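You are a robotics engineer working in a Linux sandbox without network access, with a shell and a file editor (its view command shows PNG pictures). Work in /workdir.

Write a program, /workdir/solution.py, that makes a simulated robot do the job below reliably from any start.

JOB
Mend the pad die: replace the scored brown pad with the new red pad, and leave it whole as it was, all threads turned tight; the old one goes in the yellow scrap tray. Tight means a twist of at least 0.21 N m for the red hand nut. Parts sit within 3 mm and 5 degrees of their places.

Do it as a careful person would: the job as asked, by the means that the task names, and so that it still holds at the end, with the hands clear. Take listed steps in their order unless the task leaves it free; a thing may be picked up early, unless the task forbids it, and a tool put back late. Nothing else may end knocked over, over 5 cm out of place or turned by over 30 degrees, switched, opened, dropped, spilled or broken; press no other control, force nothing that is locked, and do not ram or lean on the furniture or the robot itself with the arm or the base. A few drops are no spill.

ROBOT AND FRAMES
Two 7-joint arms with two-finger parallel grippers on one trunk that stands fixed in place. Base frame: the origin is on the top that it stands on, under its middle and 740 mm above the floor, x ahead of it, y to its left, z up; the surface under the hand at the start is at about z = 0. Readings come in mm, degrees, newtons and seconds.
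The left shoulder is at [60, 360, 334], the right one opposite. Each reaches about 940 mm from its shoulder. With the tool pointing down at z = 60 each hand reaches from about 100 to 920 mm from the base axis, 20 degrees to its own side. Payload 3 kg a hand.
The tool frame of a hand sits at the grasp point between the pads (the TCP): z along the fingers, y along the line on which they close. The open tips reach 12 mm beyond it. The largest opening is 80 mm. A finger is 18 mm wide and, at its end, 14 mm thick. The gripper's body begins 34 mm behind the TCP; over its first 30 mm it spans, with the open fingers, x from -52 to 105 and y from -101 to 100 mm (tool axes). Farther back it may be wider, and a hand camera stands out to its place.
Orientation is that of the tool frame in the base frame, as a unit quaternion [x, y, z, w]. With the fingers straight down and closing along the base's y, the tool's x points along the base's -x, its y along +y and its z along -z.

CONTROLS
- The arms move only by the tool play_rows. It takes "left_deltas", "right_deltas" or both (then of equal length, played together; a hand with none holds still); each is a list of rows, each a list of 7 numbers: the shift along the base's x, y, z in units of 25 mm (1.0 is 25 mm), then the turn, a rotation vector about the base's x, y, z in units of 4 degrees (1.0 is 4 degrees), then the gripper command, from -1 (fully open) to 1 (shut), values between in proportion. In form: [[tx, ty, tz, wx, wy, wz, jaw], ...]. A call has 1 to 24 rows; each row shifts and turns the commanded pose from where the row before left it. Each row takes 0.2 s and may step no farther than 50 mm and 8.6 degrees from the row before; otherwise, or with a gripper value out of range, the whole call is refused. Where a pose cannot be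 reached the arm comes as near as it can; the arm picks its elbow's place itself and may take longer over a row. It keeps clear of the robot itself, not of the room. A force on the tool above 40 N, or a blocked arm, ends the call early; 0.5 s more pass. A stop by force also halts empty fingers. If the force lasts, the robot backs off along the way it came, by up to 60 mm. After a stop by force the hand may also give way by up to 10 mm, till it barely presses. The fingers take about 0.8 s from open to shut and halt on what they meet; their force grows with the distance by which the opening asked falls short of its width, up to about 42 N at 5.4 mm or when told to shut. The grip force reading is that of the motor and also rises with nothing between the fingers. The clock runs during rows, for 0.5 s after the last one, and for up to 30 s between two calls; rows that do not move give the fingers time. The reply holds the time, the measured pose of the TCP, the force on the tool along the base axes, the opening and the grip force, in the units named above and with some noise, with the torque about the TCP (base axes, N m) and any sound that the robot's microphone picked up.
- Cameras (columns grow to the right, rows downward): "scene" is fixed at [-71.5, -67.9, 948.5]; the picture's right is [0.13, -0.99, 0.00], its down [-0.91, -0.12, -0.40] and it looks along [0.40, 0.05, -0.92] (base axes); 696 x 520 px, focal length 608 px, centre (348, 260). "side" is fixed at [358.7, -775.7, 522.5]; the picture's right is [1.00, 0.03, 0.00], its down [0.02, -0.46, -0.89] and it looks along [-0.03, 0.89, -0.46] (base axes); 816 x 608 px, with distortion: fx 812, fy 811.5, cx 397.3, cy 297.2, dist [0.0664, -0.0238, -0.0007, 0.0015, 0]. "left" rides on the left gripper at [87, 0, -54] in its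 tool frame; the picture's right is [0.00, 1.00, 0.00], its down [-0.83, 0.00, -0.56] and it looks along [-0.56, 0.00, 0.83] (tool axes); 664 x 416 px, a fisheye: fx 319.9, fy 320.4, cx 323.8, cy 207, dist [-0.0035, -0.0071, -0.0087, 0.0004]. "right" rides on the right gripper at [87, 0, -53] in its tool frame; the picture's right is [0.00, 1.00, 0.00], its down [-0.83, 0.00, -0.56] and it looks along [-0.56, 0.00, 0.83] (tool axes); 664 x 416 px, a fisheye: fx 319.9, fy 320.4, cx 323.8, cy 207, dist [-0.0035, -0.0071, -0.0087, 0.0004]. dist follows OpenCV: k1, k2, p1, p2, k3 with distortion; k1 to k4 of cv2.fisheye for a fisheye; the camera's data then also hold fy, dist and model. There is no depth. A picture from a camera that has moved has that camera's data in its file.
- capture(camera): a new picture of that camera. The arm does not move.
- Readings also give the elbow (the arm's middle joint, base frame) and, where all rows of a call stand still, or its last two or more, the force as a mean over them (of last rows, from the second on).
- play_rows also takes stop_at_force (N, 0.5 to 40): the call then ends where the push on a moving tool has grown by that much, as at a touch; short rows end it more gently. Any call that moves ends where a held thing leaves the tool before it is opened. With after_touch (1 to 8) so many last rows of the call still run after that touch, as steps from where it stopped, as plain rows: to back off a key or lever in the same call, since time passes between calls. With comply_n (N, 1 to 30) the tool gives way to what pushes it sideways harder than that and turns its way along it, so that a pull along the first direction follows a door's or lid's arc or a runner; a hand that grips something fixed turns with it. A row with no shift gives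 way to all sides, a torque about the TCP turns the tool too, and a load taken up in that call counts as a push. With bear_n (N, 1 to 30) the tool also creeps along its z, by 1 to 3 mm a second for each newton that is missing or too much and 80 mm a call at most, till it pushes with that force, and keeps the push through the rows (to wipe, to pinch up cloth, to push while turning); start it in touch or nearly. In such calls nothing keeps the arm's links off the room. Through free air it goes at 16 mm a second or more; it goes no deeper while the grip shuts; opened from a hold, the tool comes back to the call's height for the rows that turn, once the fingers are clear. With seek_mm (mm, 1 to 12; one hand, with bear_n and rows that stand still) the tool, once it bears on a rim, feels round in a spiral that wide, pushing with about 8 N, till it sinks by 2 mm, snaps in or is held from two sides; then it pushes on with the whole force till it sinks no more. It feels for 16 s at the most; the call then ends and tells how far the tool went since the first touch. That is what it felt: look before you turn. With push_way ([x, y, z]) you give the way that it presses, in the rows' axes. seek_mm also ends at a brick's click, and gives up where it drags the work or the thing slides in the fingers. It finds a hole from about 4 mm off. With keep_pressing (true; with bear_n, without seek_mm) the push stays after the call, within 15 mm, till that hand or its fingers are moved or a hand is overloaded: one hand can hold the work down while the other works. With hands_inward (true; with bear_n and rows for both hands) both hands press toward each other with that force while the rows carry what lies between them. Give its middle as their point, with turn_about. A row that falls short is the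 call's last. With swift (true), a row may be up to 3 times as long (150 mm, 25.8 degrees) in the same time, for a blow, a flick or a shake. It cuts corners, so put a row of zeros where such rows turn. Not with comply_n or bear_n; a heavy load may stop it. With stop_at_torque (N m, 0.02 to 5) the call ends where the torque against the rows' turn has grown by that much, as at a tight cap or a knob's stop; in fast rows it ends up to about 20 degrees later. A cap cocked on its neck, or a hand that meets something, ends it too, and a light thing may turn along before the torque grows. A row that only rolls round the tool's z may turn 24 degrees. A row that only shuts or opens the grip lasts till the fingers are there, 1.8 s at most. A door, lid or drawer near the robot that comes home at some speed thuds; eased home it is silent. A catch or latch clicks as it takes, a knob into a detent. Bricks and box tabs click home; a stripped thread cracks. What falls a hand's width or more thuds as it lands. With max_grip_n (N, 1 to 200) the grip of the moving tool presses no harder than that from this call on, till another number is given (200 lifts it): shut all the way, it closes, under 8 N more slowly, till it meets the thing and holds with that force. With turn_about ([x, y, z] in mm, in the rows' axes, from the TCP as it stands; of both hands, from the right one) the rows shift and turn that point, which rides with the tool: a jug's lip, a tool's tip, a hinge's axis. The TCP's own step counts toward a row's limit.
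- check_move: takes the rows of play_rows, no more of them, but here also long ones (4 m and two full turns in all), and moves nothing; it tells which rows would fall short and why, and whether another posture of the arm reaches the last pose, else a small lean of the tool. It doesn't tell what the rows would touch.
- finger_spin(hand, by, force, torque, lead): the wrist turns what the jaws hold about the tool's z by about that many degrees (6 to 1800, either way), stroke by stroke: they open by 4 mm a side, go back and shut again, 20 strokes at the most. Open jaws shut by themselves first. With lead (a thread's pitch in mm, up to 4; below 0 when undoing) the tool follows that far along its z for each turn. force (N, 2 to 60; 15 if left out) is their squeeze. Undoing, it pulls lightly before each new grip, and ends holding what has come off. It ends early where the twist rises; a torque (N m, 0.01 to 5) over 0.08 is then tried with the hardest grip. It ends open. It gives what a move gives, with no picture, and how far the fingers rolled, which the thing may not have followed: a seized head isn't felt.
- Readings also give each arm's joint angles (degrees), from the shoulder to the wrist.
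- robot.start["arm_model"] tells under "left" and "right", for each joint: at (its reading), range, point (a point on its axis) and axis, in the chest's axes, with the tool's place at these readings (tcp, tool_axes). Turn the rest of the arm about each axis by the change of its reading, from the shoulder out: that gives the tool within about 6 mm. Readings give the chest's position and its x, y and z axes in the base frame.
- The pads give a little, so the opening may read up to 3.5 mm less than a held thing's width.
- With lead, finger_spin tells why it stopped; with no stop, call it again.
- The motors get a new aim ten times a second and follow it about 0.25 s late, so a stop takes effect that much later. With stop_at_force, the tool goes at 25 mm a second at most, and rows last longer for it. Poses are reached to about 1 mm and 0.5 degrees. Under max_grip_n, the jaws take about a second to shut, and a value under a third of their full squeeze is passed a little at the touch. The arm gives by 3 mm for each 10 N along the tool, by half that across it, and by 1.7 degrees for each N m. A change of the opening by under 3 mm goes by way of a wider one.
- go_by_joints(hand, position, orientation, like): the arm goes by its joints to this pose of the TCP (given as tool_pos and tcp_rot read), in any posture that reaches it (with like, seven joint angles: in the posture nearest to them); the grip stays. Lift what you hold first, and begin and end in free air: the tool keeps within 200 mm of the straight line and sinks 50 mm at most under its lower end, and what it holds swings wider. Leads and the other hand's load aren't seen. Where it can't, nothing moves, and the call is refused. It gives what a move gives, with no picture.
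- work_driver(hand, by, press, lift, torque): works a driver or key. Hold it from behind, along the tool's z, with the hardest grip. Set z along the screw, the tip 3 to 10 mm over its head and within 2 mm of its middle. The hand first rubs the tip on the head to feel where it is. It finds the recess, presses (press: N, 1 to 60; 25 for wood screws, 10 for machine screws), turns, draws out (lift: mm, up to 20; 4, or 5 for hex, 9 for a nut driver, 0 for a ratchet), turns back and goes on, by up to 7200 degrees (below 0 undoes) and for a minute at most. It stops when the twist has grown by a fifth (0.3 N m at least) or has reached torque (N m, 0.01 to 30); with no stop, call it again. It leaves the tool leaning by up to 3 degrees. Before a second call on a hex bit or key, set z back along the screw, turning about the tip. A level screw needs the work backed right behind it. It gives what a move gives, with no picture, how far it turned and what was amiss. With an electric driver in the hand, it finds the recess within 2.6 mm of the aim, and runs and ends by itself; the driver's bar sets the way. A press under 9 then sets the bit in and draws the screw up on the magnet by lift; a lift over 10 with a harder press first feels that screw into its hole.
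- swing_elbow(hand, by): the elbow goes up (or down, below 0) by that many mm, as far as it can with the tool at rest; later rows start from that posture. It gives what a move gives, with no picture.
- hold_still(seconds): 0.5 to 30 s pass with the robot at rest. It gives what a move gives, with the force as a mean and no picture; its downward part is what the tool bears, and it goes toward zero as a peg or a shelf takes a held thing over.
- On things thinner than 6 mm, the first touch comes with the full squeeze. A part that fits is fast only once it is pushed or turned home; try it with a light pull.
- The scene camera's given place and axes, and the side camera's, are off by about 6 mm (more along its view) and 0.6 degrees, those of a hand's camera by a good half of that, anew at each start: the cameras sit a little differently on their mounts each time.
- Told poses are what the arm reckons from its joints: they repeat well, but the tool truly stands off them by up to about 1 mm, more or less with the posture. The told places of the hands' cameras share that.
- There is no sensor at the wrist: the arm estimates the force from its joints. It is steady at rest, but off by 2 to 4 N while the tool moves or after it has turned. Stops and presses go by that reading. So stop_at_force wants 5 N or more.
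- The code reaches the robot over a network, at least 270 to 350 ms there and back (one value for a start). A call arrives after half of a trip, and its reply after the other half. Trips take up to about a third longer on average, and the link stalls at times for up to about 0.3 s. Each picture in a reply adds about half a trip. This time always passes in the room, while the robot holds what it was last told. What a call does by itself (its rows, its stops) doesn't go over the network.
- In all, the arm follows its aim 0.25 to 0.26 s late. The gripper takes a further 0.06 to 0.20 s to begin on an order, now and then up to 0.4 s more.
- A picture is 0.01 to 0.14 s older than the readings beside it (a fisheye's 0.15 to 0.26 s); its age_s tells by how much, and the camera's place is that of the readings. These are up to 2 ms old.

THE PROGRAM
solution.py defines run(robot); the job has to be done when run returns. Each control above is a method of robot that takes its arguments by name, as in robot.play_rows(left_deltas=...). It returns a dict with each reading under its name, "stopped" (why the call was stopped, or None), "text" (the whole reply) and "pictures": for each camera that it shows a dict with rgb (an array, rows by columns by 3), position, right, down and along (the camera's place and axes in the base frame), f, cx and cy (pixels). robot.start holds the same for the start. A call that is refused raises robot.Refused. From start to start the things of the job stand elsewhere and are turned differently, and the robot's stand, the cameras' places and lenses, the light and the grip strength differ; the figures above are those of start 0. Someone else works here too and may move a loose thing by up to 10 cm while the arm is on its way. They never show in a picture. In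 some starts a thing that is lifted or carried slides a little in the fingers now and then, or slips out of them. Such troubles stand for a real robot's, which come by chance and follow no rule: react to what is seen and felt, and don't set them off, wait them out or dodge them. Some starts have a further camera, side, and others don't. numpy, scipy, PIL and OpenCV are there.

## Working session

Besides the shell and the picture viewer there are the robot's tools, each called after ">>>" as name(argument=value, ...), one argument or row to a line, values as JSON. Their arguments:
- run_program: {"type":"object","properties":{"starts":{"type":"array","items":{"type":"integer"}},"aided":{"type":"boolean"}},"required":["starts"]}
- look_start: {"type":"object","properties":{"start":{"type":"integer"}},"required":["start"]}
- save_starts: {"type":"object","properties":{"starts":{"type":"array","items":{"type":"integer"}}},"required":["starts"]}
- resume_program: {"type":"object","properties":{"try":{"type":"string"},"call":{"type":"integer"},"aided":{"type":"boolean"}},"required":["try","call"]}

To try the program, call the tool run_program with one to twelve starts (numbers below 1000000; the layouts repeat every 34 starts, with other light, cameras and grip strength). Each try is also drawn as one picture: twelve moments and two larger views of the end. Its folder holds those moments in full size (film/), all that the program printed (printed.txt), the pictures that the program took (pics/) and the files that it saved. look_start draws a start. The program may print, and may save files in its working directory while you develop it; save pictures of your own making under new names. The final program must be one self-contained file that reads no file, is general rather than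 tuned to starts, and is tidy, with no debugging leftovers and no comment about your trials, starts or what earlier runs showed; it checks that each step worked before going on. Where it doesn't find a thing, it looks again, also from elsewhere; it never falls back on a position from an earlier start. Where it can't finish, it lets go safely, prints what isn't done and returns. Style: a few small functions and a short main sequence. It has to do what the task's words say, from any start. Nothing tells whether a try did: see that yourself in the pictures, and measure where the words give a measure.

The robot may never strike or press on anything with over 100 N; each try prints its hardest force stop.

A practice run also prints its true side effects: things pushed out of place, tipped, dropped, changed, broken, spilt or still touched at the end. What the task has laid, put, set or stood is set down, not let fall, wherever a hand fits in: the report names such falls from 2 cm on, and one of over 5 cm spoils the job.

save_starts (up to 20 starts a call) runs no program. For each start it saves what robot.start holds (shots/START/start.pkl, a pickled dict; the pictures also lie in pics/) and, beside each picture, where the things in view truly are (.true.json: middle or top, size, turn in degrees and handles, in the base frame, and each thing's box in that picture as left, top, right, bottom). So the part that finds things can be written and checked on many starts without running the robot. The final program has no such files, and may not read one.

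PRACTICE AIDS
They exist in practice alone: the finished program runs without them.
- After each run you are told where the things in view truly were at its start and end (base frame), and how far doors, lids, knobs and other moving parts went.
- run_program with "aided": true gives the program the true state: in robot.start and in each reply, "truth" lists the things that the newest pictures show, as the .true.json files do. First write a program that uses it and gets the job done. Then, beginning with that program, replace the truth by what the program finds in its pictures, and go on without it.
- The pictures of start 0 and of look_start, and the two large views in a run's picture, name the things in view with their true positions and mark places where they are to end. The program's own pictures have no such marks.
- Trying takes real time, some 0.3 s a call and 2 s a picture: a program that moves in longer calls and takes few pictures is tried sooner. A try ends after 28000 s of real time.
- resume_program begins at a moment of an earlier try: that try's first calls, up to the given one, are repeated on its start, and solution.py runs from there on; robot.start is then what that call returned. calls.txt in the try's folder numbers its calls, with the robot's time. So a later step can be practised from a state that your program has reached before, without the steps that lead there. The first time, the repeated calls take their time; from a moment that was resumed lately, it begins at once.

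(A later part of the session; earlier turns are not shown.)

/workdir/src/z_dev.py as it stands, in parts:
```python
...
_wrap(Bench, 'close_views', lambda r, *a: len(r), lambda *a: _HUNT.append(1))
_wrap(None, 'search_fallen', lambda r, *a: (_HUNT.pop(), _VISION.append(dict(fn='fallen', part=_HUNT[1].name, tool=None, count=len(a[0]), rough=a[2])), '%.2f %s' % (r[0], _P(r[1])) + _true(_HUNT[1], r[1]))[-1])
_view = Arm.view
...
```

>>> run_program(
  starts=[68,69,70,71,72,73,74,75,76,77,78,79],
  aided=true,
)

```text
start 68: the program ran to its end; ended at 1457 s after 659 calls; force stops 0; side effects: pd pad is still touched; picture: runs/021_start68/film.png
truly, at the start (base frame, mm): new red pad middle [239.0, -186.0, 20.0], turned -50.0 degrees; keeper plate middle [355.0, -60.0, 47.0], turned -90.0 degrees; red hand nut middle [355.0, 26.0, 59.0], turned -90.0 degrees; red hand nut middle [355.0, -146.0, 59.0], turned -90.0 degrees; scored brown pad middle [355.0, -60.0, 48.0], turned -90.0 degrees; yellow scrap tray top [365.0, 165.0, 4.0], turned -90.0 degrees; pad die leaflet middle [572.0, -153.0, 133.0], turned -103.0 degrees; yellow scrap tray middle [365.0, 165.0, 15.0], turned -90.0 degrees; die set-up leaflet middle [624.0, -680.0, 133.0], turned -90.0 degrees
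truly, at the end (base frame, mm): new red pad middle [278.0, -271.0, 87.0], turned 180.0 degrees; keeper plate middle [220.0, 90.0, 5.0], turned -90.0 degrees; red hand nut middle [130.0, 121.0, 7.0], turned 1.0 degrees; red hand nut middle [130.0, -120.0, 7.0], turned 1.0 degrees; scored brown pad middle [365.0, 163.0, 24.0], turned -87.0 degrees; yellow scrap tray top [365.0, 165.0, 4.0], turned -90.0 degrees; blue banded die middle [250.0, -430.0, 32.0], turned -90.0 degrees; green banded die middle [250.0, -506.0, 32.0], turned -90.0 degrees; pad die leaflet middle [572.0, -153.0, 133.0], turned -103.0 degrees; yellow banded die middle [250.0, -580.0, 32.0], turned -90.0 degrees; green banded die middle [250.0, -641.0, 32.0], turned -90.0 degrees; store rail middle [250.0, -680.0, 12.0], turned -90.0 degrees; blue banded die middle [250.0, -712.0, 32.0], turned -90.0 degrees; yellow scrap tray middle [365.0, 165.0, 15.0], turned -90.0 degrees
Trouble: dropped keeper plate.
Trouble: dropped red pad.
Trouble: there is no clear way to set the red pad down.
Trouble: the red pad does not come to lie handily.
Trouble: there is no clear way to set the red pad down.
Trouble: there is no clear way to set the red pad down.
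Trouble: there is no clear way to set the red pad down.
DEV STOP troubles

start 69: the program ran to its end; ended at 908 s after 393 calls; force stops 0; side effects: none; picture: runs/021_start69/film.png
truly, at the start (base frame, mm): new red pad middle [85.0, -102.0, 20.0], turned -153.0 degrees; keeper plate middle [255.0, -60.0, 47.0], turned -90.0 degrees; red hand nut middle [255.0, 26.0, 59.0], turned -90.0 degrees; red hand nut middle [255.0, -146.0, 59.0], turned -90.0 degrees; scored brown pad middle [255.0, -60.0, 48.0], turned -90.0 degrees; yellow scrap tray top [269.0, 118.0, 4.0], turned 172.0 degrees; pad die leaflet middle [500.0, -68.0, 133.0], turned -82.0 degrees; die set-up leaflet middle [524.0, -680.0, 133.0], turned -90.0 degrees; yellow scrap tray middle [269.0, 118.0, 15.0], turned 172.0 degrees
truly, at the end (base frame, mm): new red pad middle [253.0, -60.0, 49.0], turned -90.0 degrees; keeper plate middle [130.0, 90.0, 5.0], turned -89.0 degrees; red hand nut middle [279.0, 240.0, 7.0], turned 0.0 degrees; red hand nut middle [280.0, -211.0, 7.0], turned -134.0 degrees; scored brown pad middle [267.0, 121.0, 24.0], turned -8.0 degrees; yellow scrap tray middle [269.0, 118.0, 15.0], turned 172.0 degrees; pad die leaflet middle [500.0, -68.0, 133.0], turned -82.0 degrees; blue banded die middle [150.0, -430.0, 32.0], turned -90.0 degrees
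Trouble: dropped keeper plate.
Trouble: the red pad is not in its seat.
Trouble: the red pad is not in its seat.
Trouble: the red pad is not in its seat.
Trouble: dropped red pad.
Trouble: the fingers did not close rightly on the red pad.
Trouble: the fingers did not close rightly on the red pad.
DEV STOP troubles

start 70: the program ran to its end; ended at 789 s after 279 calls; force stops 0; side effects: pd nut1 is still touched; picture: runs/021_start70/film.png
truly, at the start (base frame, mm): new red pad middle [251.0, -180.0, 20.0], turned -13.0 degrees; keeper plate middle [305.0, -10.0, 47.0], turned -90.0 degrees; red hand nut middle [305.0, 76.0, 59.0], turned -90.0 degrees; red hand nut middle [305.0, -96.0, 59.0], turned -90.0 degrees; scored brown pad middle [305.0, -10.0, 48.0], turned -90.0 degrees; yellow scrap tray top [315.0, 215.0, 4.0], turned -90.0 degrees; pad die leaflet middle [535.0, -80.0, 133.0], turned -91.0 degrees; yellow scrap tray middle [315.0, 215.0, 15.0], turned -90.0 degrees
truly, at the end (base frame, mm): new red pad middle [251.0, -180.0, 20.0], turned -13.0 degrees; keeper plate middle [305.0, -10.0, 47.0], turned -90.0 degrees; red hand nut middle [305.0, 76.0, 59.0], turned -90.0 degrees; red hand nut middle [158.0, -169.0, 47.0], turned 135.0 degrees; scored brown pad middle [305.0, -10.0, 48.0], turned -90.0 degrees; yellow scrap tray top [315.0, 215.0, 4.0], turned -90.0 degrees; blue banded die middle [200.0, -380.0, 32.0], turned -90.0 degrees; green banded die middle [200.0, -456.0, 32.0], turned -90.0 degrees; yellow banded die middle [200.0, -530.0, 32.0], turned -90.0 degrees; pad die leaflet middle [535.0, -80.0, 133.0], turned -91.0 degrees; yellow scrap tray middle [315.0, 215.0, 15.0], turned -90.0 degrees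; green banded die middle [200.0, -591.0, 32.0], turned -90.0 degrees
Trouble: dropped right nut.
Trouble: there is no clear way to set the right nut down.
Trouble: there is no clear way to set the right nut down.
Trouble: there is no clear way to set the right nut down.
Trouble: there is no clear way to set the right nut down.
Trouble: there is no clear way to set the right nut down.
DEV STOP troubles

start 71: the program ran to its end; ended at 865 s after 381 calls; force stops 0; side effects: none; picture: runs/021_start71/film.png
truly, at the start (base frame, mm): new red pad middle [332.0, -78.0, 20.0], turned -163.0 degrees; keeper plate middle [305.0, 90.0, 47.0], turned -90.0 degrees; red hand nut middle [305.0, 176.0, 59.0], turned -90.0 degrees; red hand nut middle [305.0, 4.0, 59.0], turned -90.0 degrees; scored brown pad middle [305.0, 90.0, 48.0], turned -90.0 degrees; yellow scrap tray top [302.0, 273.0, 4.0], turned 93.0 degrees; pad die leaflet middle [551.0, 29.0, 133.0], turned -86.0 degrees; yellow scrap tray middle [302.0, 273.0, 15.0], turned 93.0 degrees
truly, at the end (base frame, mm): new red pad middle [305.0, -132.0, 20.0], turned -164.0 degrees; keeper plate middle [305.0, 90.0, 47.0], turned -90.0 degrees; red hand nut middle [101.0, 45.0, 7.0], turned 93.0 degrees; red hand nut middle [220.0, -120.0, 7.0], turned -45.0 degrees; scored brown pad middle [305.0, 90.0, 48.0], turned -90.0 degrees; yellow scrap tray top [302.0, 273.0, 4.0], turned 93.0 degrees; pad die leaflet middle [551.0, 29.0, 133.0], turned -86.0 degrees; yellow scrap tray middle [302.0, 273.0, 15.0], turned 93.0 degrees
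Trouble: dropped right nut.
Trouble: dropped left nut.
Trouble: the left nut is nowhere to be seen.
Trouble: the right arm stopped short: out of reach.
Trouble: the left nut is nowhere to be seen.
Trouble: the left nut is nowhere to be seen.
Trouble: the left nut is nowhere to be seen.
DEV STOP troubles

start 72: the program ran to its end; ended at 679 s after 293 calls; force stops 0; side effects: none; picture: runs/021_start72/film.png
truly, at the start (base frame, mm): new red pad middle [166.0, -260.0, 20.0], turned -42.0 degrees; keeper plate middle [355.0, -60.0, 47.0], turned -90.0 degrees; red hand nut middle [355.0, 26.0, 59.0], turned -90.0 degrees; red hand nut middle [355.0, -146.0, 59.0], turned -90.0 degrees; scored brown pad middle [355.0, -60.0, 48.0], turned -90.0 degrees; yellow scrap tray top [365.0, 165.0, 4.0], turned -90.0 degrees; pad die leaflet middle [592.0, 62.0, 133.0], turned -86.0 degrees; yellow scrap tray middle [365.0, 165.0, 15.0], turned -90.0 degrees; die set-up leaflet middle [624.0, -680.0, 133.0], turned -90.0 degrees
truly, at the end (base frame, mm): new red pad middle [166.0, -260.0, 20.0], turned -42.0 degrees; keeper plate middle [355.0, -60.0, 47.0], turned -90.0 degrees; red hand nut middle [355.0, 26.0, 59.0], turned -90.0 degrees; red hand nut middle [341.0, -190.0, 7.0], turned 40.0 degrees; scored brown pad middle [355.0, -60.0, 48.0], turned -90.0 degrees; yellow scrap tray top [365.0, 165.0, 4.0], turned -90.0 degrees; blue banded die middle [250.0, -430.0, 32.0], turned -90.0 degrees; green banded die middle [250.0, -506.0, 32.0], turned -90.0 degrees; pad die leaflet middle [592.0, 62.0, 133.0], turned -86.0 degrees; yellow scrap tray middle [365.0, 165.0, 15.0], turned -90.0 degrees; yellow banded die middle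 [250.0, -580.0, 32.0], turned -90.0 degrees
Trouble: dropped right nut.
Trouble: the fingers did not get round the right nut.
Trouble: the fingers did not get round the right nut.
Trouble: the fingers did not get round the right nut.
Trouble: the fingers did not get round the right nut.
Trouble: the fingers did not get round the right nut.
DEV STOP troubles

start 73: the program ran to its end; ended at 907 s after 328 calls; force stops 0; side effects: pd nut1 is still touched; picture: runs/021_start73/film.png
truly, at the start (base frame, mm): new red pad middle [218.0, -70.0, 20.0], turned 59.0 degrees; keeper plate middle [355.0, -60.0, 47.0], turned -90.0 degrees; red hand nut middle [355.0, 26.0, 59.0], turned -90.0 degrees; red hand nut middle [355.0, -146.0, 59.0], turned -90.0 degrees; scored brown pad middle [355.0, -60.0, 48.0], turned -90.0 degrees; yellow scrap tray top [365.0, 165.0, 4.0], turned -90.0 degrees; pad die leaflet middle [568.0, -183.0, 133.0], turned -88.0 degrees; yellow scrap tray middle [365.0, 165.0, 15.0], turned -90.0 degrees
truly, at the end (base frame, mm): new red pad middle [218.0, -70.0, 20.0], turned 59.0 degrees; keeper plate middle [355.0, -60.0, 47.0], turned -90.0 degrees; red hand nut middle [355.0, 26.0, 59.0], turned -90.0 degrees; red hand nut middle [286.0, -267.0, 55.0], turned -89.0 degrees; scored brown pad middle [355.0, -60.0, 48.0], turned -90.0 degrees; yellow scrap tray top [365.0, 165.0, 4.0], turned -90.0 degrees; blue banded die middle [250.0, -430.0, 32.0], turned -90.0 degrees; green banded die middle [250.0, -506.0, 32.0], turned -90.0 degrees; pad die leaflet middle [568.0, -183.0, 133.0], turned -88.0 degrees; yellow banded die middle [250.0, -580.0, 32.0], turned -90.0 degrees; green banded die middle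 [250.0, -641.0, 32.0], turned -90.0 degrees; store rail middle [250.0, -680.0, 12.0], turned -90.0 degrees; yellow scrap tray middle [365.0, 165.0, 15.0], turned -90.0 degrees; blue banded die middle [250.0, -712.0, 32.0], turned -90.0 degrees
Trouble: dropped right nut.
Trouble: the fingers did not get round the right nut.
Trouble: there is no clear way to set the right nut down.
Trouble: there is no clear way to set the right nut down.
Trouble: there is no clear way to set the right nut down.
Trouble: there is no clear way to set the right nut down.
DEV STOP troubles

start 74: the program ran to its end; ended at 805 s after 365 calls; force stops 0; side effects: none; picture: runs/021_start74/film.png
truly, at the start (base frame, mm): new red pad middle [216.0, -75.0, 20.0], turned 116.0 degrees; keeper plate middle [355.0, -60.0, 47.0], turned -90.0 degrees; red hand nut middle [355.0, 26.0, 59.0], turned -90.0 degrees; red hand nut middle [355.0, -146.0, 59.0], turned -90.0 degrees; scored brown pad middle [355.0, -60.0, 48.0], turned -90.0 degrees; yellow scrap tray top [365.0, 165.0, 4.0], turned -90.0 degrees; pad die leaflet middle [607.0, -75.0, 133.0], turned -96.0 degrees; yellow scrap tray middle [365.0, 165.0, 15.0], turned -90.0 degrees
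truly, at the end (base frame, mm): new red pad middle [355.0, -60.0, 48.0], turned 90.0 degrees; keeper plate middle [130.0, 121.0, 5.0], turned -90.0 degrees; red hand nut middle [250.0, 90.0, 7.0], turned 45.0 degrees; red hand nut middle [250.0, -210.0, 7.0], turned 1.0 degrees; scored brown pad middle [366.0, 169.0, 24.0], turned -90.0 degrees; yellow scrap tray top [365.0, 165.0, 4.0], turned -90.0 degrees; pad die leaflet middle [607.0, -75.0, 133.0], turned -96.0 degrees; yellow scrap tray middle [365.0, 165.0, 15.0], turned -90.0 degrees; blue banded die middle [250.0, -430.0, 32.0], turned -90.0 degrees
Trouble: dropped right nut.
Trouble: dropped left nut.
Trouble: the red pad is not in its seat.
Trouble: the red pad is not in its seat.
Trouble: the red pad is not in its seat.
Trouble: the red pad is not in its seat.
Trouble: the red pad is not in its seat.
DEV STOP troubles

start 75: the program ran to its end; ended at 1035 s after 452 calls; force stops 0; side effects: none; picture: runs/021_start75/film.png
truly, at the start (base frame, mm): new red pad middle [219.0, 8.0, 20.0], turned -56.0 degrees; keeper plate middle [355.0, -10.0, 47.0], turned -90.0 degrees; red hand nut middle [355.0, 76.0, 59.0], turned -90.0 degrees; red hand nut middle [355.0, -96.0, 59.0], turned -90.0 degrees; scored brown pad middle [355.0, -10.0, 48.0], turned -90.0 degrees; yellow scrap tray top [365.0, 215.0, 4.0], turned -90.0 degrees; pad die leaflet middle [576.0, 15.0, 133.0], turned -87.0 degrees; yellow scrap tray middle [365.0, 215.0, 15.0], turned -90.0 degrees
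truly, at the end (base frame, mm): new red pad middle [355.0, -10.0, 48.0], turned -90.0 degrees; keeper plate middle [130.0, -120.0, 5.0], turned -90.0 degrees; red hand nut middle [250.0, 150.0, 7.0], turned 1.0 degrees; red hand nut middle [370.0, -240.0, 7.0], turned 46.0 degrees; scored brown pad middle [368.0, 216.0, 24.0], turned -90.0 degrees; pad die leaflet middle [576.0, 15.0, 133.0], turned -87.0 degrees; yellow scrap tray middle [365.0, 215.0, 15.0], turned -90.0 degrees; blue banded die middle [250.0, -380.0, 32.0], turned -90.0 degrees
Trouble: dropped right nut.
Trouble: dropped left nut.
Trouble: dropped keeper plate.
Trouble: the keeper plate left the fingers.
Trouble: dropped red pad.
Trouble: the red pad is not in its seat.
Trouble: the red pad is not in its seat.
Trouble: the red pad is not in its seat.
Trouble: the red pad is not in its seat.
DEV STOP troubles

start 76: the program ran to its end; ended at 676 s after 296 calls; force stops 0; side effects: none; picture: runs/021_start76/film.png
truly, at the start (base frame, mm): new red pad middle [154.0, 30.0, 20.0], turned -20.0 degrees; keeper plate middle [305.0, 40.0, 47.0], turned -90.0 degrees; red hand nut middle [305.0, 126.0, 59.0], turned -90.0 degrees; red hand nut middle [305.0, -46.0, 59.0], turned -90.0 degrees; scored brown pad middle [305.0, 40.0, 48.0], turned -90.0 degrees; yellow scrap tray top [262.0, 206.0, 4.0], turned -157.0 degrees; pad die leaflet middle [526.0, 59.0, 133.0], turned -83.0 degrees; yellow scrap tray middle [262.0, 206.0, 15.0], turned -157.0 degrees
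truly, at the end (base frame, mm): new red pad middle [154.0, 30.0, 20.0], turned -20.0 degrees; keeper plate middle [305.0, 40.0, 47.0], turned -90.0 degrees; red hand nut middle [305.0, 126.0, 59.0], turned -90.0 degrees; red hand nut middle [323.0, -84.0, 7.0], turned 62.0 degrees; scored brown pad middle [305.0, 40.0, 48.0], turned -90.0 degrees; yellow scrap tray top [262.0, 206.0, 4.0], turned -157.0 degrees; pad die leaflet middle [526.0, 59.0, 133.0], turned -83.0 degrees; blue banded die middle [200.0, -330.0, 32.0], turned -90.0 degrees; yellow scrap tray middle [262.0, 206.0, 15.0], turned -157.0 degrees; green banded die middle [200.0, -406.0, 32.0], turned -90.0 degrees; yellow banded die middle [200.0, -480.0, 32.0], turned -90.0 degrees
Trouble: dropped right nut.
Trouble: the fingers did not get round the right nut.
Trouble: the fingers did not get round the right nut.
Trouble: the fingers did not get round the right nut.
Trouble: the fingers did not get round the right nut.
Trouble: the fingers did not get round the right nut.
DEV STOP troubles

start 77: the program ran to its end; ended at 758 s after 337 calls; force stops 0; side effects: none; picture: runs/021_start77/film.png
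truly, at the start (base frame, mm): new red pad middle [234.0, -254.0, 20.0], turned -100.0 degrees; keeper plate middle [355.0, -10.0, 47.0], turned -90.0 degrees; red hand nut middle [355.0, 76.0, 59.0], turned -90.0 degrees; red hand nut middle [355.0, -96.0, 59.0], turned -90.0 degrees; scored brown pad middle [355.0, -10.0, 48.0], turned -90.0 degrees; yellow scrap tray top [312.0, 162.0, 4.0], turned 18.0 degrees; pad die leaflet middle [589.0, 123.0, 133.0], turned -100.0 degrees; yellow scrap tray middle [312.0, 162.0, 15.0], turned 18.0 degrees; die set-up leaflet middle [624.0, -630.0, 133.0], turned -90.0 degrees
truly, at the end (base frame, mm): new red pad middle [353.0, -10.0, 49.0], turned -90.0 degrees; keeper plate middle [221.0, -60.0, 5.0], turned -90.0 degrees; red hand nut middle [160.0, 121.0, 7.0], turned 45.0 degrees; red hand nut middle [340.0, -210.0, 7.0], turned 45.0 degrees; scored brown pad middle [312.0, 163.0, 24.0], turned 17.0 degrees; yellow scrap tray top [312.0, 162.0, 4.0], turned 17.0 degrees; yellow scrap tray middle [312.0, 162.0, 15.0], turned 17.0 degrees; pad die leaflet middle [589.0, 123.0, 133.0], turned -100.0 degrees; blue banded die middle [250.0, -380.0, 32.0], turned -90.0 degrees
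Trouble: dropped left nut.
Trouble: the red pad is not in its seat.
Trouble: dropped red pad.
Trouble: the fingers did not close rightly on the red pad.
Trouble: the fingers did not close rightly on the red pad.
Trouble: the fingers did not close rightly on the red pad.
Trouble: the fingers did not close rightly on the red pad.
DEV STOP troubles

start 78: the program ran to its end; ended at 528 s after 173 calls; force stops 0; side effects: none; picture: runs/021_start78/film.png
truly, at the start (base frame, mm): new red pad middle [189.0, -203.0, 20.0], turned 7.0 degrees; keeper plate middle [255.0, -60.0, 47.0], turned -90.0 degrees; red hand nut middle [255.0, 26.0, 59.0], turned -90.0 degrees; red hand nut middle [255.0, -146.0, 59.0], turned -90.0 degrees; scored brown pad middle [255.0, -60.0, 48.0], turned -90.0 degrees; yellow scrap tray top [265.0, 165.0, 4.0], turned -90.0 degrees; pad die leaflet middle [507.0, -31.0, 133.0], turned -88.0 degrees; die set-up leaflet middle [524.0, -680.0, 133.0], turned -90.0 degrees; yellow scrap tray middle [265.0, 165.0, 15.0], turned -90.0 degrees
truly, at the end (base frame, mm): new red pad middle [189.0, -203.0, 20.0], turned 7.0 degrees; keeper plate middle [255.0, -60.0, 47.0], turned -90.0 degrees; red hand nut middle [275.0, 217.0, 11.0], turned 25.0 degrees; red hand nut middle [280.0, -271.0, 7.0], turned 0.0 degrees; scored brown pad middle [255.0, -60.0, 48.0], turned -90.0 degrees; yellow scrap tray top [265.0, 165.0, 4.0], turned -90.0 degrees
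Trouble: dropped left nut.
Trouble: no hand has a clear way with the left nut.
Trouble: no hand has a clear way with the left nut.
Trouble: no hand has a clear way with the left nut.
Trouble: no hand has a clear way with the left nut.
Trouble: no hand has a clear way with the left nut.
DEV STOP troubles

start 79: the program ran to its end; ended at 584 s after 239 calls; force stops 0; side effects: none; picture: runs/021_start79/film.png
truly, at the start (base frame, mm): new red pad middle [451.0, 82.0, 20.0], turned 10.0 degrees; keeper plate middle [355.0, 40.0, 47.0], turned -90.0 degrees; red hand nut middle [355.0, 126.0, 59.0], turned -90.0 degrees; red hand nut middle [355.0, -46.0, 59.0], turned -90.0 degrees; scored brown pad middle [355.0, 40.0, 48.0], turned -90.0 degrees; yellow scrap tray top [324.0, 218.0, 4.0], turned -147.0 degrees; pad die leaflet middle [618.0, 61.0, 133.0], turned -90.0 degrees; yellow scrap tray middle [324.0, 218.0, 15.0], turned -147.0 degrees
truly, at the end (base frame, mm): new red pad middle [451.0, 82.0, 20.0], turned 10.0 degrees; keeper plate middle [219.0, -90.0, 5.0], turned -90.0 degrees; red hand nut middle [190.0, 151.0, 7.0], turned 1.0 degrees; red hand nut middle [339.0, -180.0, 7.0], turned -3.0 degrees; scored brown pad middle [365.0, 40.0, 53.0], turned -90.0 degrees; yellow scrap tray top [324.0, 218.0, 4.0], turned -147.0 degrees
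Trouble: dropped keeper plate.
Trouble: dropped brown pad.
Trouble: no hand has a clear way with the brown pad.
Trouble: no hand has a clear way with the brown pad.
Trouble: no hand has a clear way with the brown pad.
Trouble: no hand has a clear way with the brown pad.
Trouble: no hand has a clear way with the brown pad.
DEV STOP troubles
```

```bash
cd /workdir; python t_moved.py '021*' | grep -v '\[\]$' | cut -c1-260; for d in runs/021*; do echo ${d#*start}; grep -h "search_fallen" $d/log.txt | sed 's/  */ /g;s/search_fallen//' | cut -c1-120 | head -7; done; grep -h " seated" runs/021*/log.txt | sed 's/  */ /g' | head -12
```

```text
68
  0.97 [259.5 57.1 5. ] y90.3 t0.0 ERR [-0.5 0.1 0. ] y0.3 truetilt 0 (2.2s)
  0.99 [ 241.4 -113.1 14.2] y-83.9 t101.0 ERR [ 0.4 -0.1 -0.8] y0.1 truetilt 101 (10.2s)
  1.00 [ 258.6 -104. 14.2] y-106.7 t101.0 ERR [-0.4 0. -0.8] y0.3 truetilt 101 (10.8s)
  0.99 [ 308.3 -271. 46.9] y-56.0 t103.0 ERR [ 0.3 -0. -0.1] y-0.0 truetilt 103 (10.0s)
  0.99 [ 281.8 -269.5 46.9] y-44.9 t103.0 ERR [ 0.8 -0.5 -0.1] y0.1 truetilt 103 (10.3s)
  0.99 [ 285.2 -262.2 46.9] y-43.3 t103.0 ERR [ 0.2 -0.2 -0.1] y0.7 truetilt 103 (9.6s)
  0.99 [ 279. -270.4 46.9] y178.8 t103.0 ERR [ 0. -0.4 -0.1] y-0.2 truetilt 103 (11.0s)
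69
  0.95 [199.4 23. 25.2] y89.1 t11.0 ERR [1.4 0. 0.2] y-0.9 truetilt 11 (2.1s)
  1.00 [ 130.4 -119.9 20. ] y-0.0 t0.0 ERR [1.4 0.1 0. ] y-0.0 truetilt 0 (9.5s)
  0.99 [244.9 -59.6 50.9] y-90.1 t63.4 ERR [ 0.9 0.4 -0.1] y-0.1 truetilt 63 (10.4s)
70
  0.97 [221.2 -62.2 7. ] y69.3 t180.0 ERR [-0.8 0.8 0. ] y0.3 truetilt 180 (11.7s)
  0.97 [ 129.7 -120.9 7. ] y134.8 t180.0 (12.2s)
  0.96 [ 129.6 -121.2 7. ] y134.8 t180.0 (10.9s)
  0.97 [ 130.1 -121.5 7. ] y44.7 t180.0 ERR [0.1 0.5 0. ] y-0.3 truetilt 180 (9.8s)
  0.97 [ 130.2 -121.6 7. ] y-135.2 t180.0 ERR [-0.8 0.4 0. ] y-0.2 truetilt 180 (9.5s)
  0.97 [ 129.7 -121.4 7. ] y-45.1 t180.0 ERR [-0.3 0.6 0. ] y-0.1 truetilt 180 (7.7s)
71
  0.98 [ 234. -103.2 7. ] y-34.0 t0.0 ERR [-0. -0.2 0. ] y0.0 truetilt 0 (11.7s)
  0.00 None TRUE [([101.0, 45.0, 7.0], 93.0, 180), ([220.0, -120.0, 7.0], -45.0, 0)] (0.0s)
  0.00 None TRUE [([101.0, 45.0, 7.0], 93.0, 180), ([220.0, -120.0, 7.0], -45.0, 0)] (0.0s)
  0.00 None TRUE [([101.0, 45.0, 7.0], 93.0, 180), ([220.0, -120.0, 7.0], -45.0, 0)] (0.0s)
  0.00 None TRUE [([101.0, 45.0, 7.0], 93.0, 180), ([220.0, -120.0, 7.0], -45.0, 0)] (0.0s)
72
  0.96 [ 339.9 -190.3 7. ] y-4.4 t0.0 ERR [-1.1 -0.3 0. ] y0.6 truetilt 0 (11.6s)
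73
  0.95 [ 312. -175. 7.] y100.4 t180.0 ERR [ 0. -0. 0.] y0.4 truetilt 180 (11.3s)
  0.96 [ 280.1 -269.8 7. ] y-135.4 t180.0 ERR [-0.9 0.2 0. ] y-0.4 truetilt 180 (10.7s)
  0.96 [ 280.9 -270.4 7. ] y44.8 t180.0 (9.6s)
  0.93 [ 285.7 -266.3 15.1] y-179.4 t90.4 ERR [-0.3 -0.3 0.1] y-0.4 truetilt 90 (9.9s)
  0.93 [ 285.5 -266.9 14.6] y-179.6 t90.4 ERR [-0.5 0.1 -0.4] y-0.6 truetilt 90 (9.7s)
  0.94 [ 285.7 -267.5 14.5] y-179.7 t90.2 ERR [-0.3 -0.5 -0.5] y-0.7 truetilt 90 (8.9s)
74
  0.95 [ 354.6 -146.2 66.4] y-134.2 t0.6 ERR [-0.4 -0.2 -0.6] y-0.2 truetilt 0 (10.2s)
  0.97 [265.1 79.6 7. ] y5.9 t0.0 ERR [ 0.1 -0.4 -0. ] y-0.1 truetilt 0 (10.5s)
75
  0.98 [ 372. -192.4 7. ] y-108.4 t0.0 ERR [0. 0.6 0. ] y0.6 truetilt 0 (11.2s)
  0.97 [304.1 116.6 7. ] y-94.1 t0.0 ERR [0.1 0.6 0. ] y-0.1 truetilt 0 (8.8s)
  0.97 [249.6 150.5 7. ] y45.2 t0.0 ERR [0.6 0.5 0. ] y0.2 truetilt 0 (9.6s)
  0.99 [ 124.5 -120.1 5. ] y89.8 t0.0 ERR [ 0.5 -0.1 0. ] y-0.2 truetilt 0 (2.3s)
  0.98 [ 124.8 -120.7 5. ] y90.4 t0.0 ERR [-0.2 0.3 0. ] y0.4 truetilt 0 (2.1s)
  1.00 [218.9 7.4 20. ] y123.9 t0.0 ERR [-0.1 0.4 0. ] y-0.1 truetilt 0 (7.8s)
76
  0.95 [323.6 -83.9 7. ] y-27.8 t0.0 ERR [0.6 0.1 0. ] y0.2 truetilt 0 (11.7s)
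77
  0.97 [191.7 118. 7. ] y-166.7 t0.0 ERR [-0.3 0. 0. ] y0.3 truetilt 0 (11.6s)
  0.99 [342.4 -10.3 51.7] y-90.3 t57.8 ERR [ 0.4 -0.3 -0.3] y-0.3 truetilt 58 (11.4s)
78
  0.88 [279.4 217.9 14.8] y-177.1 t90.0 ERR [4.4 0.9 3.8] y-22.1 truetilt 0 (13.5s)
79
  0.98 [246. -71.5 5. ] y88.0 t0.0 ERR [-0. -0.5 0. ] y-0.0 truetilt 0 (3.0s)
  0.99 [364.8 39.6 52.5] y90.0 t46.4 ERR [-0.2 -0.4 -0.5] y-0.0 truetilt 46 (8.4s)
 seated red pad [256.1 -45.5 61.1] y90.1 t3.4 ov 0.83 ERR [ 1.1 14.5 13.1] y0.1 truetilt 0
 seated red pad [256.1 -46.2 60.9] y90.1 t3.7 ov 0.83 ERR [ 1.1 13.8 12.9] y0.1 truetilt 0
 seated red pad [255.7 -45.9 60.3] y90.0 t3.7 ov 0.83 ERR [ 0.7 14.1 12.3] y-0.0 truetilt 0
 seated red pad [354.9 -45.9 61.6] y90.1 t3.8 ov 0.83 ERR [-0.1 14.1 13.6] y0.1 truetilt 0
 seated red pad [354.5 -45.2 61.2] y89.8 t3.3 ov 0.83 ERR [-0.5 14.8 13.2] y-0.2 truetilt 0
 seated red pad [354.8 -44. 61.4] y90.0 t1.7 ov 0.82 ERR [-0.2 16. 13.4] y-0.0 truetilt 0
 seated red pad [354.7 -46.8 60.8] y90.0 t3.9 ov 0.83 ERR [-0.3 13.2 12.8] y0.0 truetilt 0
 seated red pad [354.6 -45.4 61. ] y90.0 t2.1 ov 0.83 ERR [-0.4 14.6 13. ] y0.0 truetilt 0
 seated red pad [355.9 -28.5 62.4] y89.9 t2.8 ov 0.79 ERR [ 0.9 -18.5 14.4] y-0.1 truetilt 0
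 seated red pad [354.4 7.3 61.4] y89.8 t2.5 ov 0.81 ERR [-0.6 17.3 13.4] y-0.2 truetilt 0
 seated red pad [355.4 5.4 61.3] y89.9 t2.4 ov 0.83 ERR [ 0.4 15.4 13.3] y-0.1 truetilt 0
 seated red pad [355.1 6.3 61.3] y89.9 t1.8 ov 0.80 ERR [ 0.1 16.3 13.3] y-0.1 truetilt 0
```

```bash
cd /workdir && wc -l src/*.py && cat build.py
```

```text
  149 src/a_geometry.py
   84 src/b_models.py
  309 src/c_vision.py
  142 src/d_arm.py
  210 src/e_bench.py
  303 src/f_handling.py
   83 src/g_job.py
  121 src/z_dev.py
 1401 total
"""python build.py [dev [NAME=expr ...]]   NAME: MAXSTEPS MAXTROUBLE REPLAY=(dir,upto)"""
import sys,glob,os
files=sorted(glob.glob('/workdir/src/[a-y]_*.py'))
s=''.join(open(f).read() for f in files)
if len(sys.argv)>1:
    s+='\n'+''.join('_%s\n'%a for a in sys.argv[2:] if '=' in a)
    s+=''.join(open(a).read() for a in sys.argv[2:] if '=' not in a)
    s+=open('/workdir/src/z_dev.py').read()
open('/workdir/solution.py','w').write(s); compile(s,'s','exec'); print(len(s.split('\n')),'lines')
```

```bash
cd /workdir && cat src/a_geometry.py src/b_models.py
```

```text
"""Mend the pad die: nuts and keeper off, pads swapped, keeper and nuts back on.

Lengths are in mm and angles in degrees. A pose is a 4 x 4 matrix, in the base frame unless
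said otherwise. A part's own frame sits at its middle, with x along its length and z up.
"""
import collections
import copy
import functools
import itertools
from dataclasses import dataclass, replace

import cv2
import numpy as np
from numpy.linalg import inv, norm
from scipy.optimize import least_squares
from scipy.spatial import ConvexHull
from scipy.spatial.transform import Rotation


# ---------------------------------------------------------------- poses and shapes

def pose(x=0.0, y=0.0, z=0.0, yaw=0.0, pitch=0.0, roll=0.0):
    matrix = np.eye(4)
    matrix[:3, :3] = Rotation.from_euler("ZYX", [yaw, pitch, roll], degrees=True).as_matrix()
    matrix[:3, 3] = x, y, z
    return matrix


def moved(at, shift=(0, 0, 0), turn=(0, 0, 0)):
    """The pose shifted, and turned about its own origin by a rotation vector."""
    matrix = at.copy()
    matrix[:3, :3] = cv2.Rodrigues(np.radians(np.asarray(turn, float)))[0] @ at[:3, :3]
    matrix[:3, 3] += shift
    return matrix


def raised(at, by):
    return moved(at, (0, 0, by))


def at_height(at, z):
    return raised(at, z - at[2, 3])


def difference(start, end):
    """The shift and the rotation vector that lead from one pose to another."""
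    turn = Rotation.from_matrix(end[:3, :3] @ start[:3, :3].T).as_rotvec(degrees=True)
    return end[:3, 3] - start[:3, 3], turn


def near(at, other, distance, angle):
    shift, turn = difference(at, other)
    return norm(shift) <= distance and norm(turn) <= angle


def transform(at, points):
    return points @ at[:3, :3].T + at[:3, 3]


def yaw_of(at):
    return np.degrees(np.arctan2(-at[0, 1], at[1, 1]))


def tilt_of(at):
    return np.degrees(np.arccos(np.clip(at[2, 2], -1, 1)))


def first(items):
    return items[0]


def wrapped(angle, period=360):
    return (angle + period / 2) % period - period / 2


class Solid:
    """A convex body between two rings of corners."""

    def __init__(self, low, high):
        low, high = np.array(low, float), np.array(high, float)
        self.corners = np.vstack([low, high])
        self.planes = np.unique(ConvexHull(self.corners).equations.round(5), axis=0)
        starts = np.vstack([low, high, low])
        ends = np.vstack([np.roll(low, 1, 0), np.roll(high, 1, 0), high])
        points, tangents = [], []
        for start, edge in zip(starts, ends - starts):
            count = int(np.ceil(norm(edge) / 5))
            points += [start + edge * (k + 0.5) / count for k in range(count)]
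            tangents += [edge / norm(edge)] * count
        self.points, self.tangents = np.array(points), np.array(tangents)


class Shape:
    """A union of solids, with points spread along their edges."""

    def __init__(self, *solids):
        self.solids = solids
        self.corners = np.vstack([solid.corners for solid in solids])
        self.points = np.vstack([solid.points for solid in solids])
        self.tangents = np.vstack([solid.tangents for solid in solids])

    def depth(self, at, origin, rays):
        """How far each ray runs before it meets the shape; infinite where it misses."""
        origin, rays = transform(inv(at), origin), rays @ at[:3, :3]
        depth = np.full(rays.shape[:-1], np.inf)
        for solid in self.solids:
            normals, offsets = solid.planes[:, :3], solid.planes[:, 3]
            rate = rays @ normals.T + 1e-12
            run = -(normals @ origin + offsets) / rate
            enter = np.where(rate < 0, run, -np.inf).max(-1)
            leave = np.where(rate > 0, run, np.inf).min(-1)
            depth = np.where((enter < leave) & (enter > 0), np.minimum(depth, enter), depth)
        return depth

    def distance(self, at, points):
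        """A lower bound of each point's distance from the shape; negative inside."""
        points = transform(inv(at), points)
        return np.min([(points @ solid.planes[:, :3].T + solid.planes[:, 3]).max(-1)
                       for solid in self.solids], axis=0)

    def standing(self, at, floor):
        """The pose raised or lowered until the shape's lowest point is at that height."""
        return raised(at, floor - transform(at, self.corners)[:, 2].min())


def ring(x0, x1, y0, y1, z):
    return [(x0, y0, z), (x1, y0, z), (x1, y1, z), (x0, y1, z)]


def box(x0, x1, y0, y1, z0, z1):
    return Solid(ring(x0, x1, y0, y1, z0), ring(x0, x1, y0, y1, z1))


def cylinder(radius, z0, z1, at=np.eye(4), sides=16):
    angles = np.arange(sides) * 2 * np.pi / sides
    rim = radius * np.c_[np.cos(angles), np.sin(angles), np.zeros(sides)]
    return Solid(transform(at, rim + (0, 0, z0)), transform(at, rim + (0, 0, z1)))


def gap(placed, others):
    """The least distance between one (shape, pose) pair and some others."""
    shape, at = placed
    points, least = transform(at, shape.points), np.inf
    for other, other_at in others:
        distance = other.distance(other_at, points).min()
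        if 0 < distance < 50:
            distance = max(min(distance, shape.distance(at, transform(other_at, other.points)).min()), 0)
        least = min(least, distance)
    return least


# ---------------------------------------------------------------- the things of the job

UPRIGHT, FINGERS_DOWN = pose(), pose(pitch=180)


@dataclass(eq=False)
class Kind:
    shape: Shape
    colour: tuple                       # least and most hue, least and most saturation
    grips: tuple = ()                   # (frame at the TCP with z toward the hand, width there)
    shifts: tuple = (0,)                # how far a grip may be moved along the part
    lies: tuple = (UPRIGHT,)            # the ways in which it can lie on the table
    stages: tuple = (UPRIGHT,)          # ways to set it down on the way to upright, best first
    period: int = 180                   # it looks the same after this turn about its z
    slide: tuple = (3, 0, 3, 0, 8, 0)   # how it can be off between the fingers, in the tool's axes


@dataclass(eq=False)
class Part:
    name: str
    kind: Kind
    at: np.ndarray = None               # None while its place is unknown


RED, BROWN = (-20, 11, 0.45, 1), (10, 36, 0.3, 0.85)
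YELLOW, BLUE = (36, 65, 0.55, 1), (200, 240, 0.35, 1)

NEW_PAD = Kind(
    Shape(box(-49.5, 49.5, -15.6, 15.6, -20, -6), box(-43.5, 43.5, -10.5, 10.5, -6, 20)), RED,
    grips=((pose(z=13), 22), (pose(z=-16, roll=180), 32),
           (pose(y=-4, roll=90), 40), (pose(y=4, roll=-90), 40)),
    shifts=(0, -12, 12, -22, 22, -32, 32),
    lies=(UPRIGHT, pose(roll=101), pose(roll=180), pose(pitch=103)),
    stages=(UPRIGHT, pose(pitch=103), pose(roll=101), pose(roll=180)))
OLD_PAD = replace(NEW_PAD, colour=BROWN)
KEEPER = Kind(
    Shape(box(-102, -45, -24, 24, -5, 5), box(45, 102, -24, 24, -5, 5),
          box(-45, 45, -24, -12, -5, 5), box(-45, 45, 12, 24, -5, 5)), BLUE,
    grips=((pose(z=9), 48),), shifts=(0, -15, 15, -40, 40, -70, 70))
NUT = Kind(
    Shape(cylinder(12.6, -1, 7), cylinder(7, -7, -1, sides=8),
          *[cylinder(3.8, -1, 6.3, pose(yaw=45 * k) @ pose(11), 8) for k in range(8)]), RED,
    grips=((pose(z=7.5), 29), (pose(z=-6, pitch=180), 29),
           (pose(z=3, pitch=90), 29), (pose(z=3, pitch=-90), 29)),
    lies=(UPRIGHT, pose(pitch=37), pose(pitch=90), pose(pitch=180)),
    stages=(UPRIGHT, pose(pitch=20), pose(pitch=90), pose(pitch=105), pose(pitch=180)),
    period=45, slide=(0.2, 0, 3, 0, 4, 20))
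TRAY = Kind(
    Shape(box(-75, -72, -48, 48, -15, 15), box(72, 75, -48, 48, -15, 15),
          box(-73, 73, -50, -47, -15, 15), box(-73, 73, 47, 50, -15, 15),
          box(-73, 73, -48, 48, -15, -11)), YELLOW)

STUDS = (86, -86)
DIE_BASE = Shape(box(-100, 100, -23, 23, 0, 28),
                 box(-100, -51, -23, 23, 28, 42), box(51, 100, -23, 23, 28, 42),
                 box(-51, 51, -23, -17, 28, 42), box(-51, 51, 17, 23, 28, 42),
                 box(-82, -58, -44, 44, 0, 10), box(58, 82, -44, 44, 0, 10),
                 *[cylinder(4, 42, 62, pose(x), 6) for x in STUDS])
LEAFLET = Shape(Solid(ring(0, 193, -210, 210, 0), ring(134, 138, -210, 210, 265)))
MAST_FOOT = Shape(cylinder(52, 0, 80), box(-120, 72, -28, 28, 80, 115))
ARM_FOOT = Shape(cylinder(95, 0, 45), cylinder(75, 45, 140))

PAD_SEAT, KEEPER_SEAT = pose(z=48), pose(z=47)
NUT_SEATS = [pose(x, 0, 59) for x in STUDS]
TRAY_FLOOR = 4
PITCH = 1.25
THREAD_LENGTH = 8       # a loose nut on the stud's tip stands this far over its seat
TWISTS = (0.30, 0.25)   # N m: what is asked for, and what will do if the fingers slip


@functools.lru_cache(maxsize=None)
def hand_shape(opening, margin=0):
    """Fingers, gripper body and camera in the tool frame."""
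    inner, wide, back = opening / 2, 9 + margin / 3, -34 + margin
    fingers = []
    for side in (1, -1):
        tip = ring(-wide, wide, side * inner, side * (inner + 14 + margin / 3), -6)
        root = ring(-wide - 2, wide + 2, side * inner, side * (inner + 28 + margin / 3), -34)
        fingers += [Solid(tip, np.add(tip, (0, 0, 18))), Solid(tip, root)]
    return Shape(*fingers, box(-32 - margin, 32 + margin, -101 - margin, 101 + margin, -110, back),
                 box(-52 - margin, 52 + margin, -55, 55, -230, -64),
                 box(68, 105 + margin, -21 - margin, 21 + margin, -100, back - 8))
```

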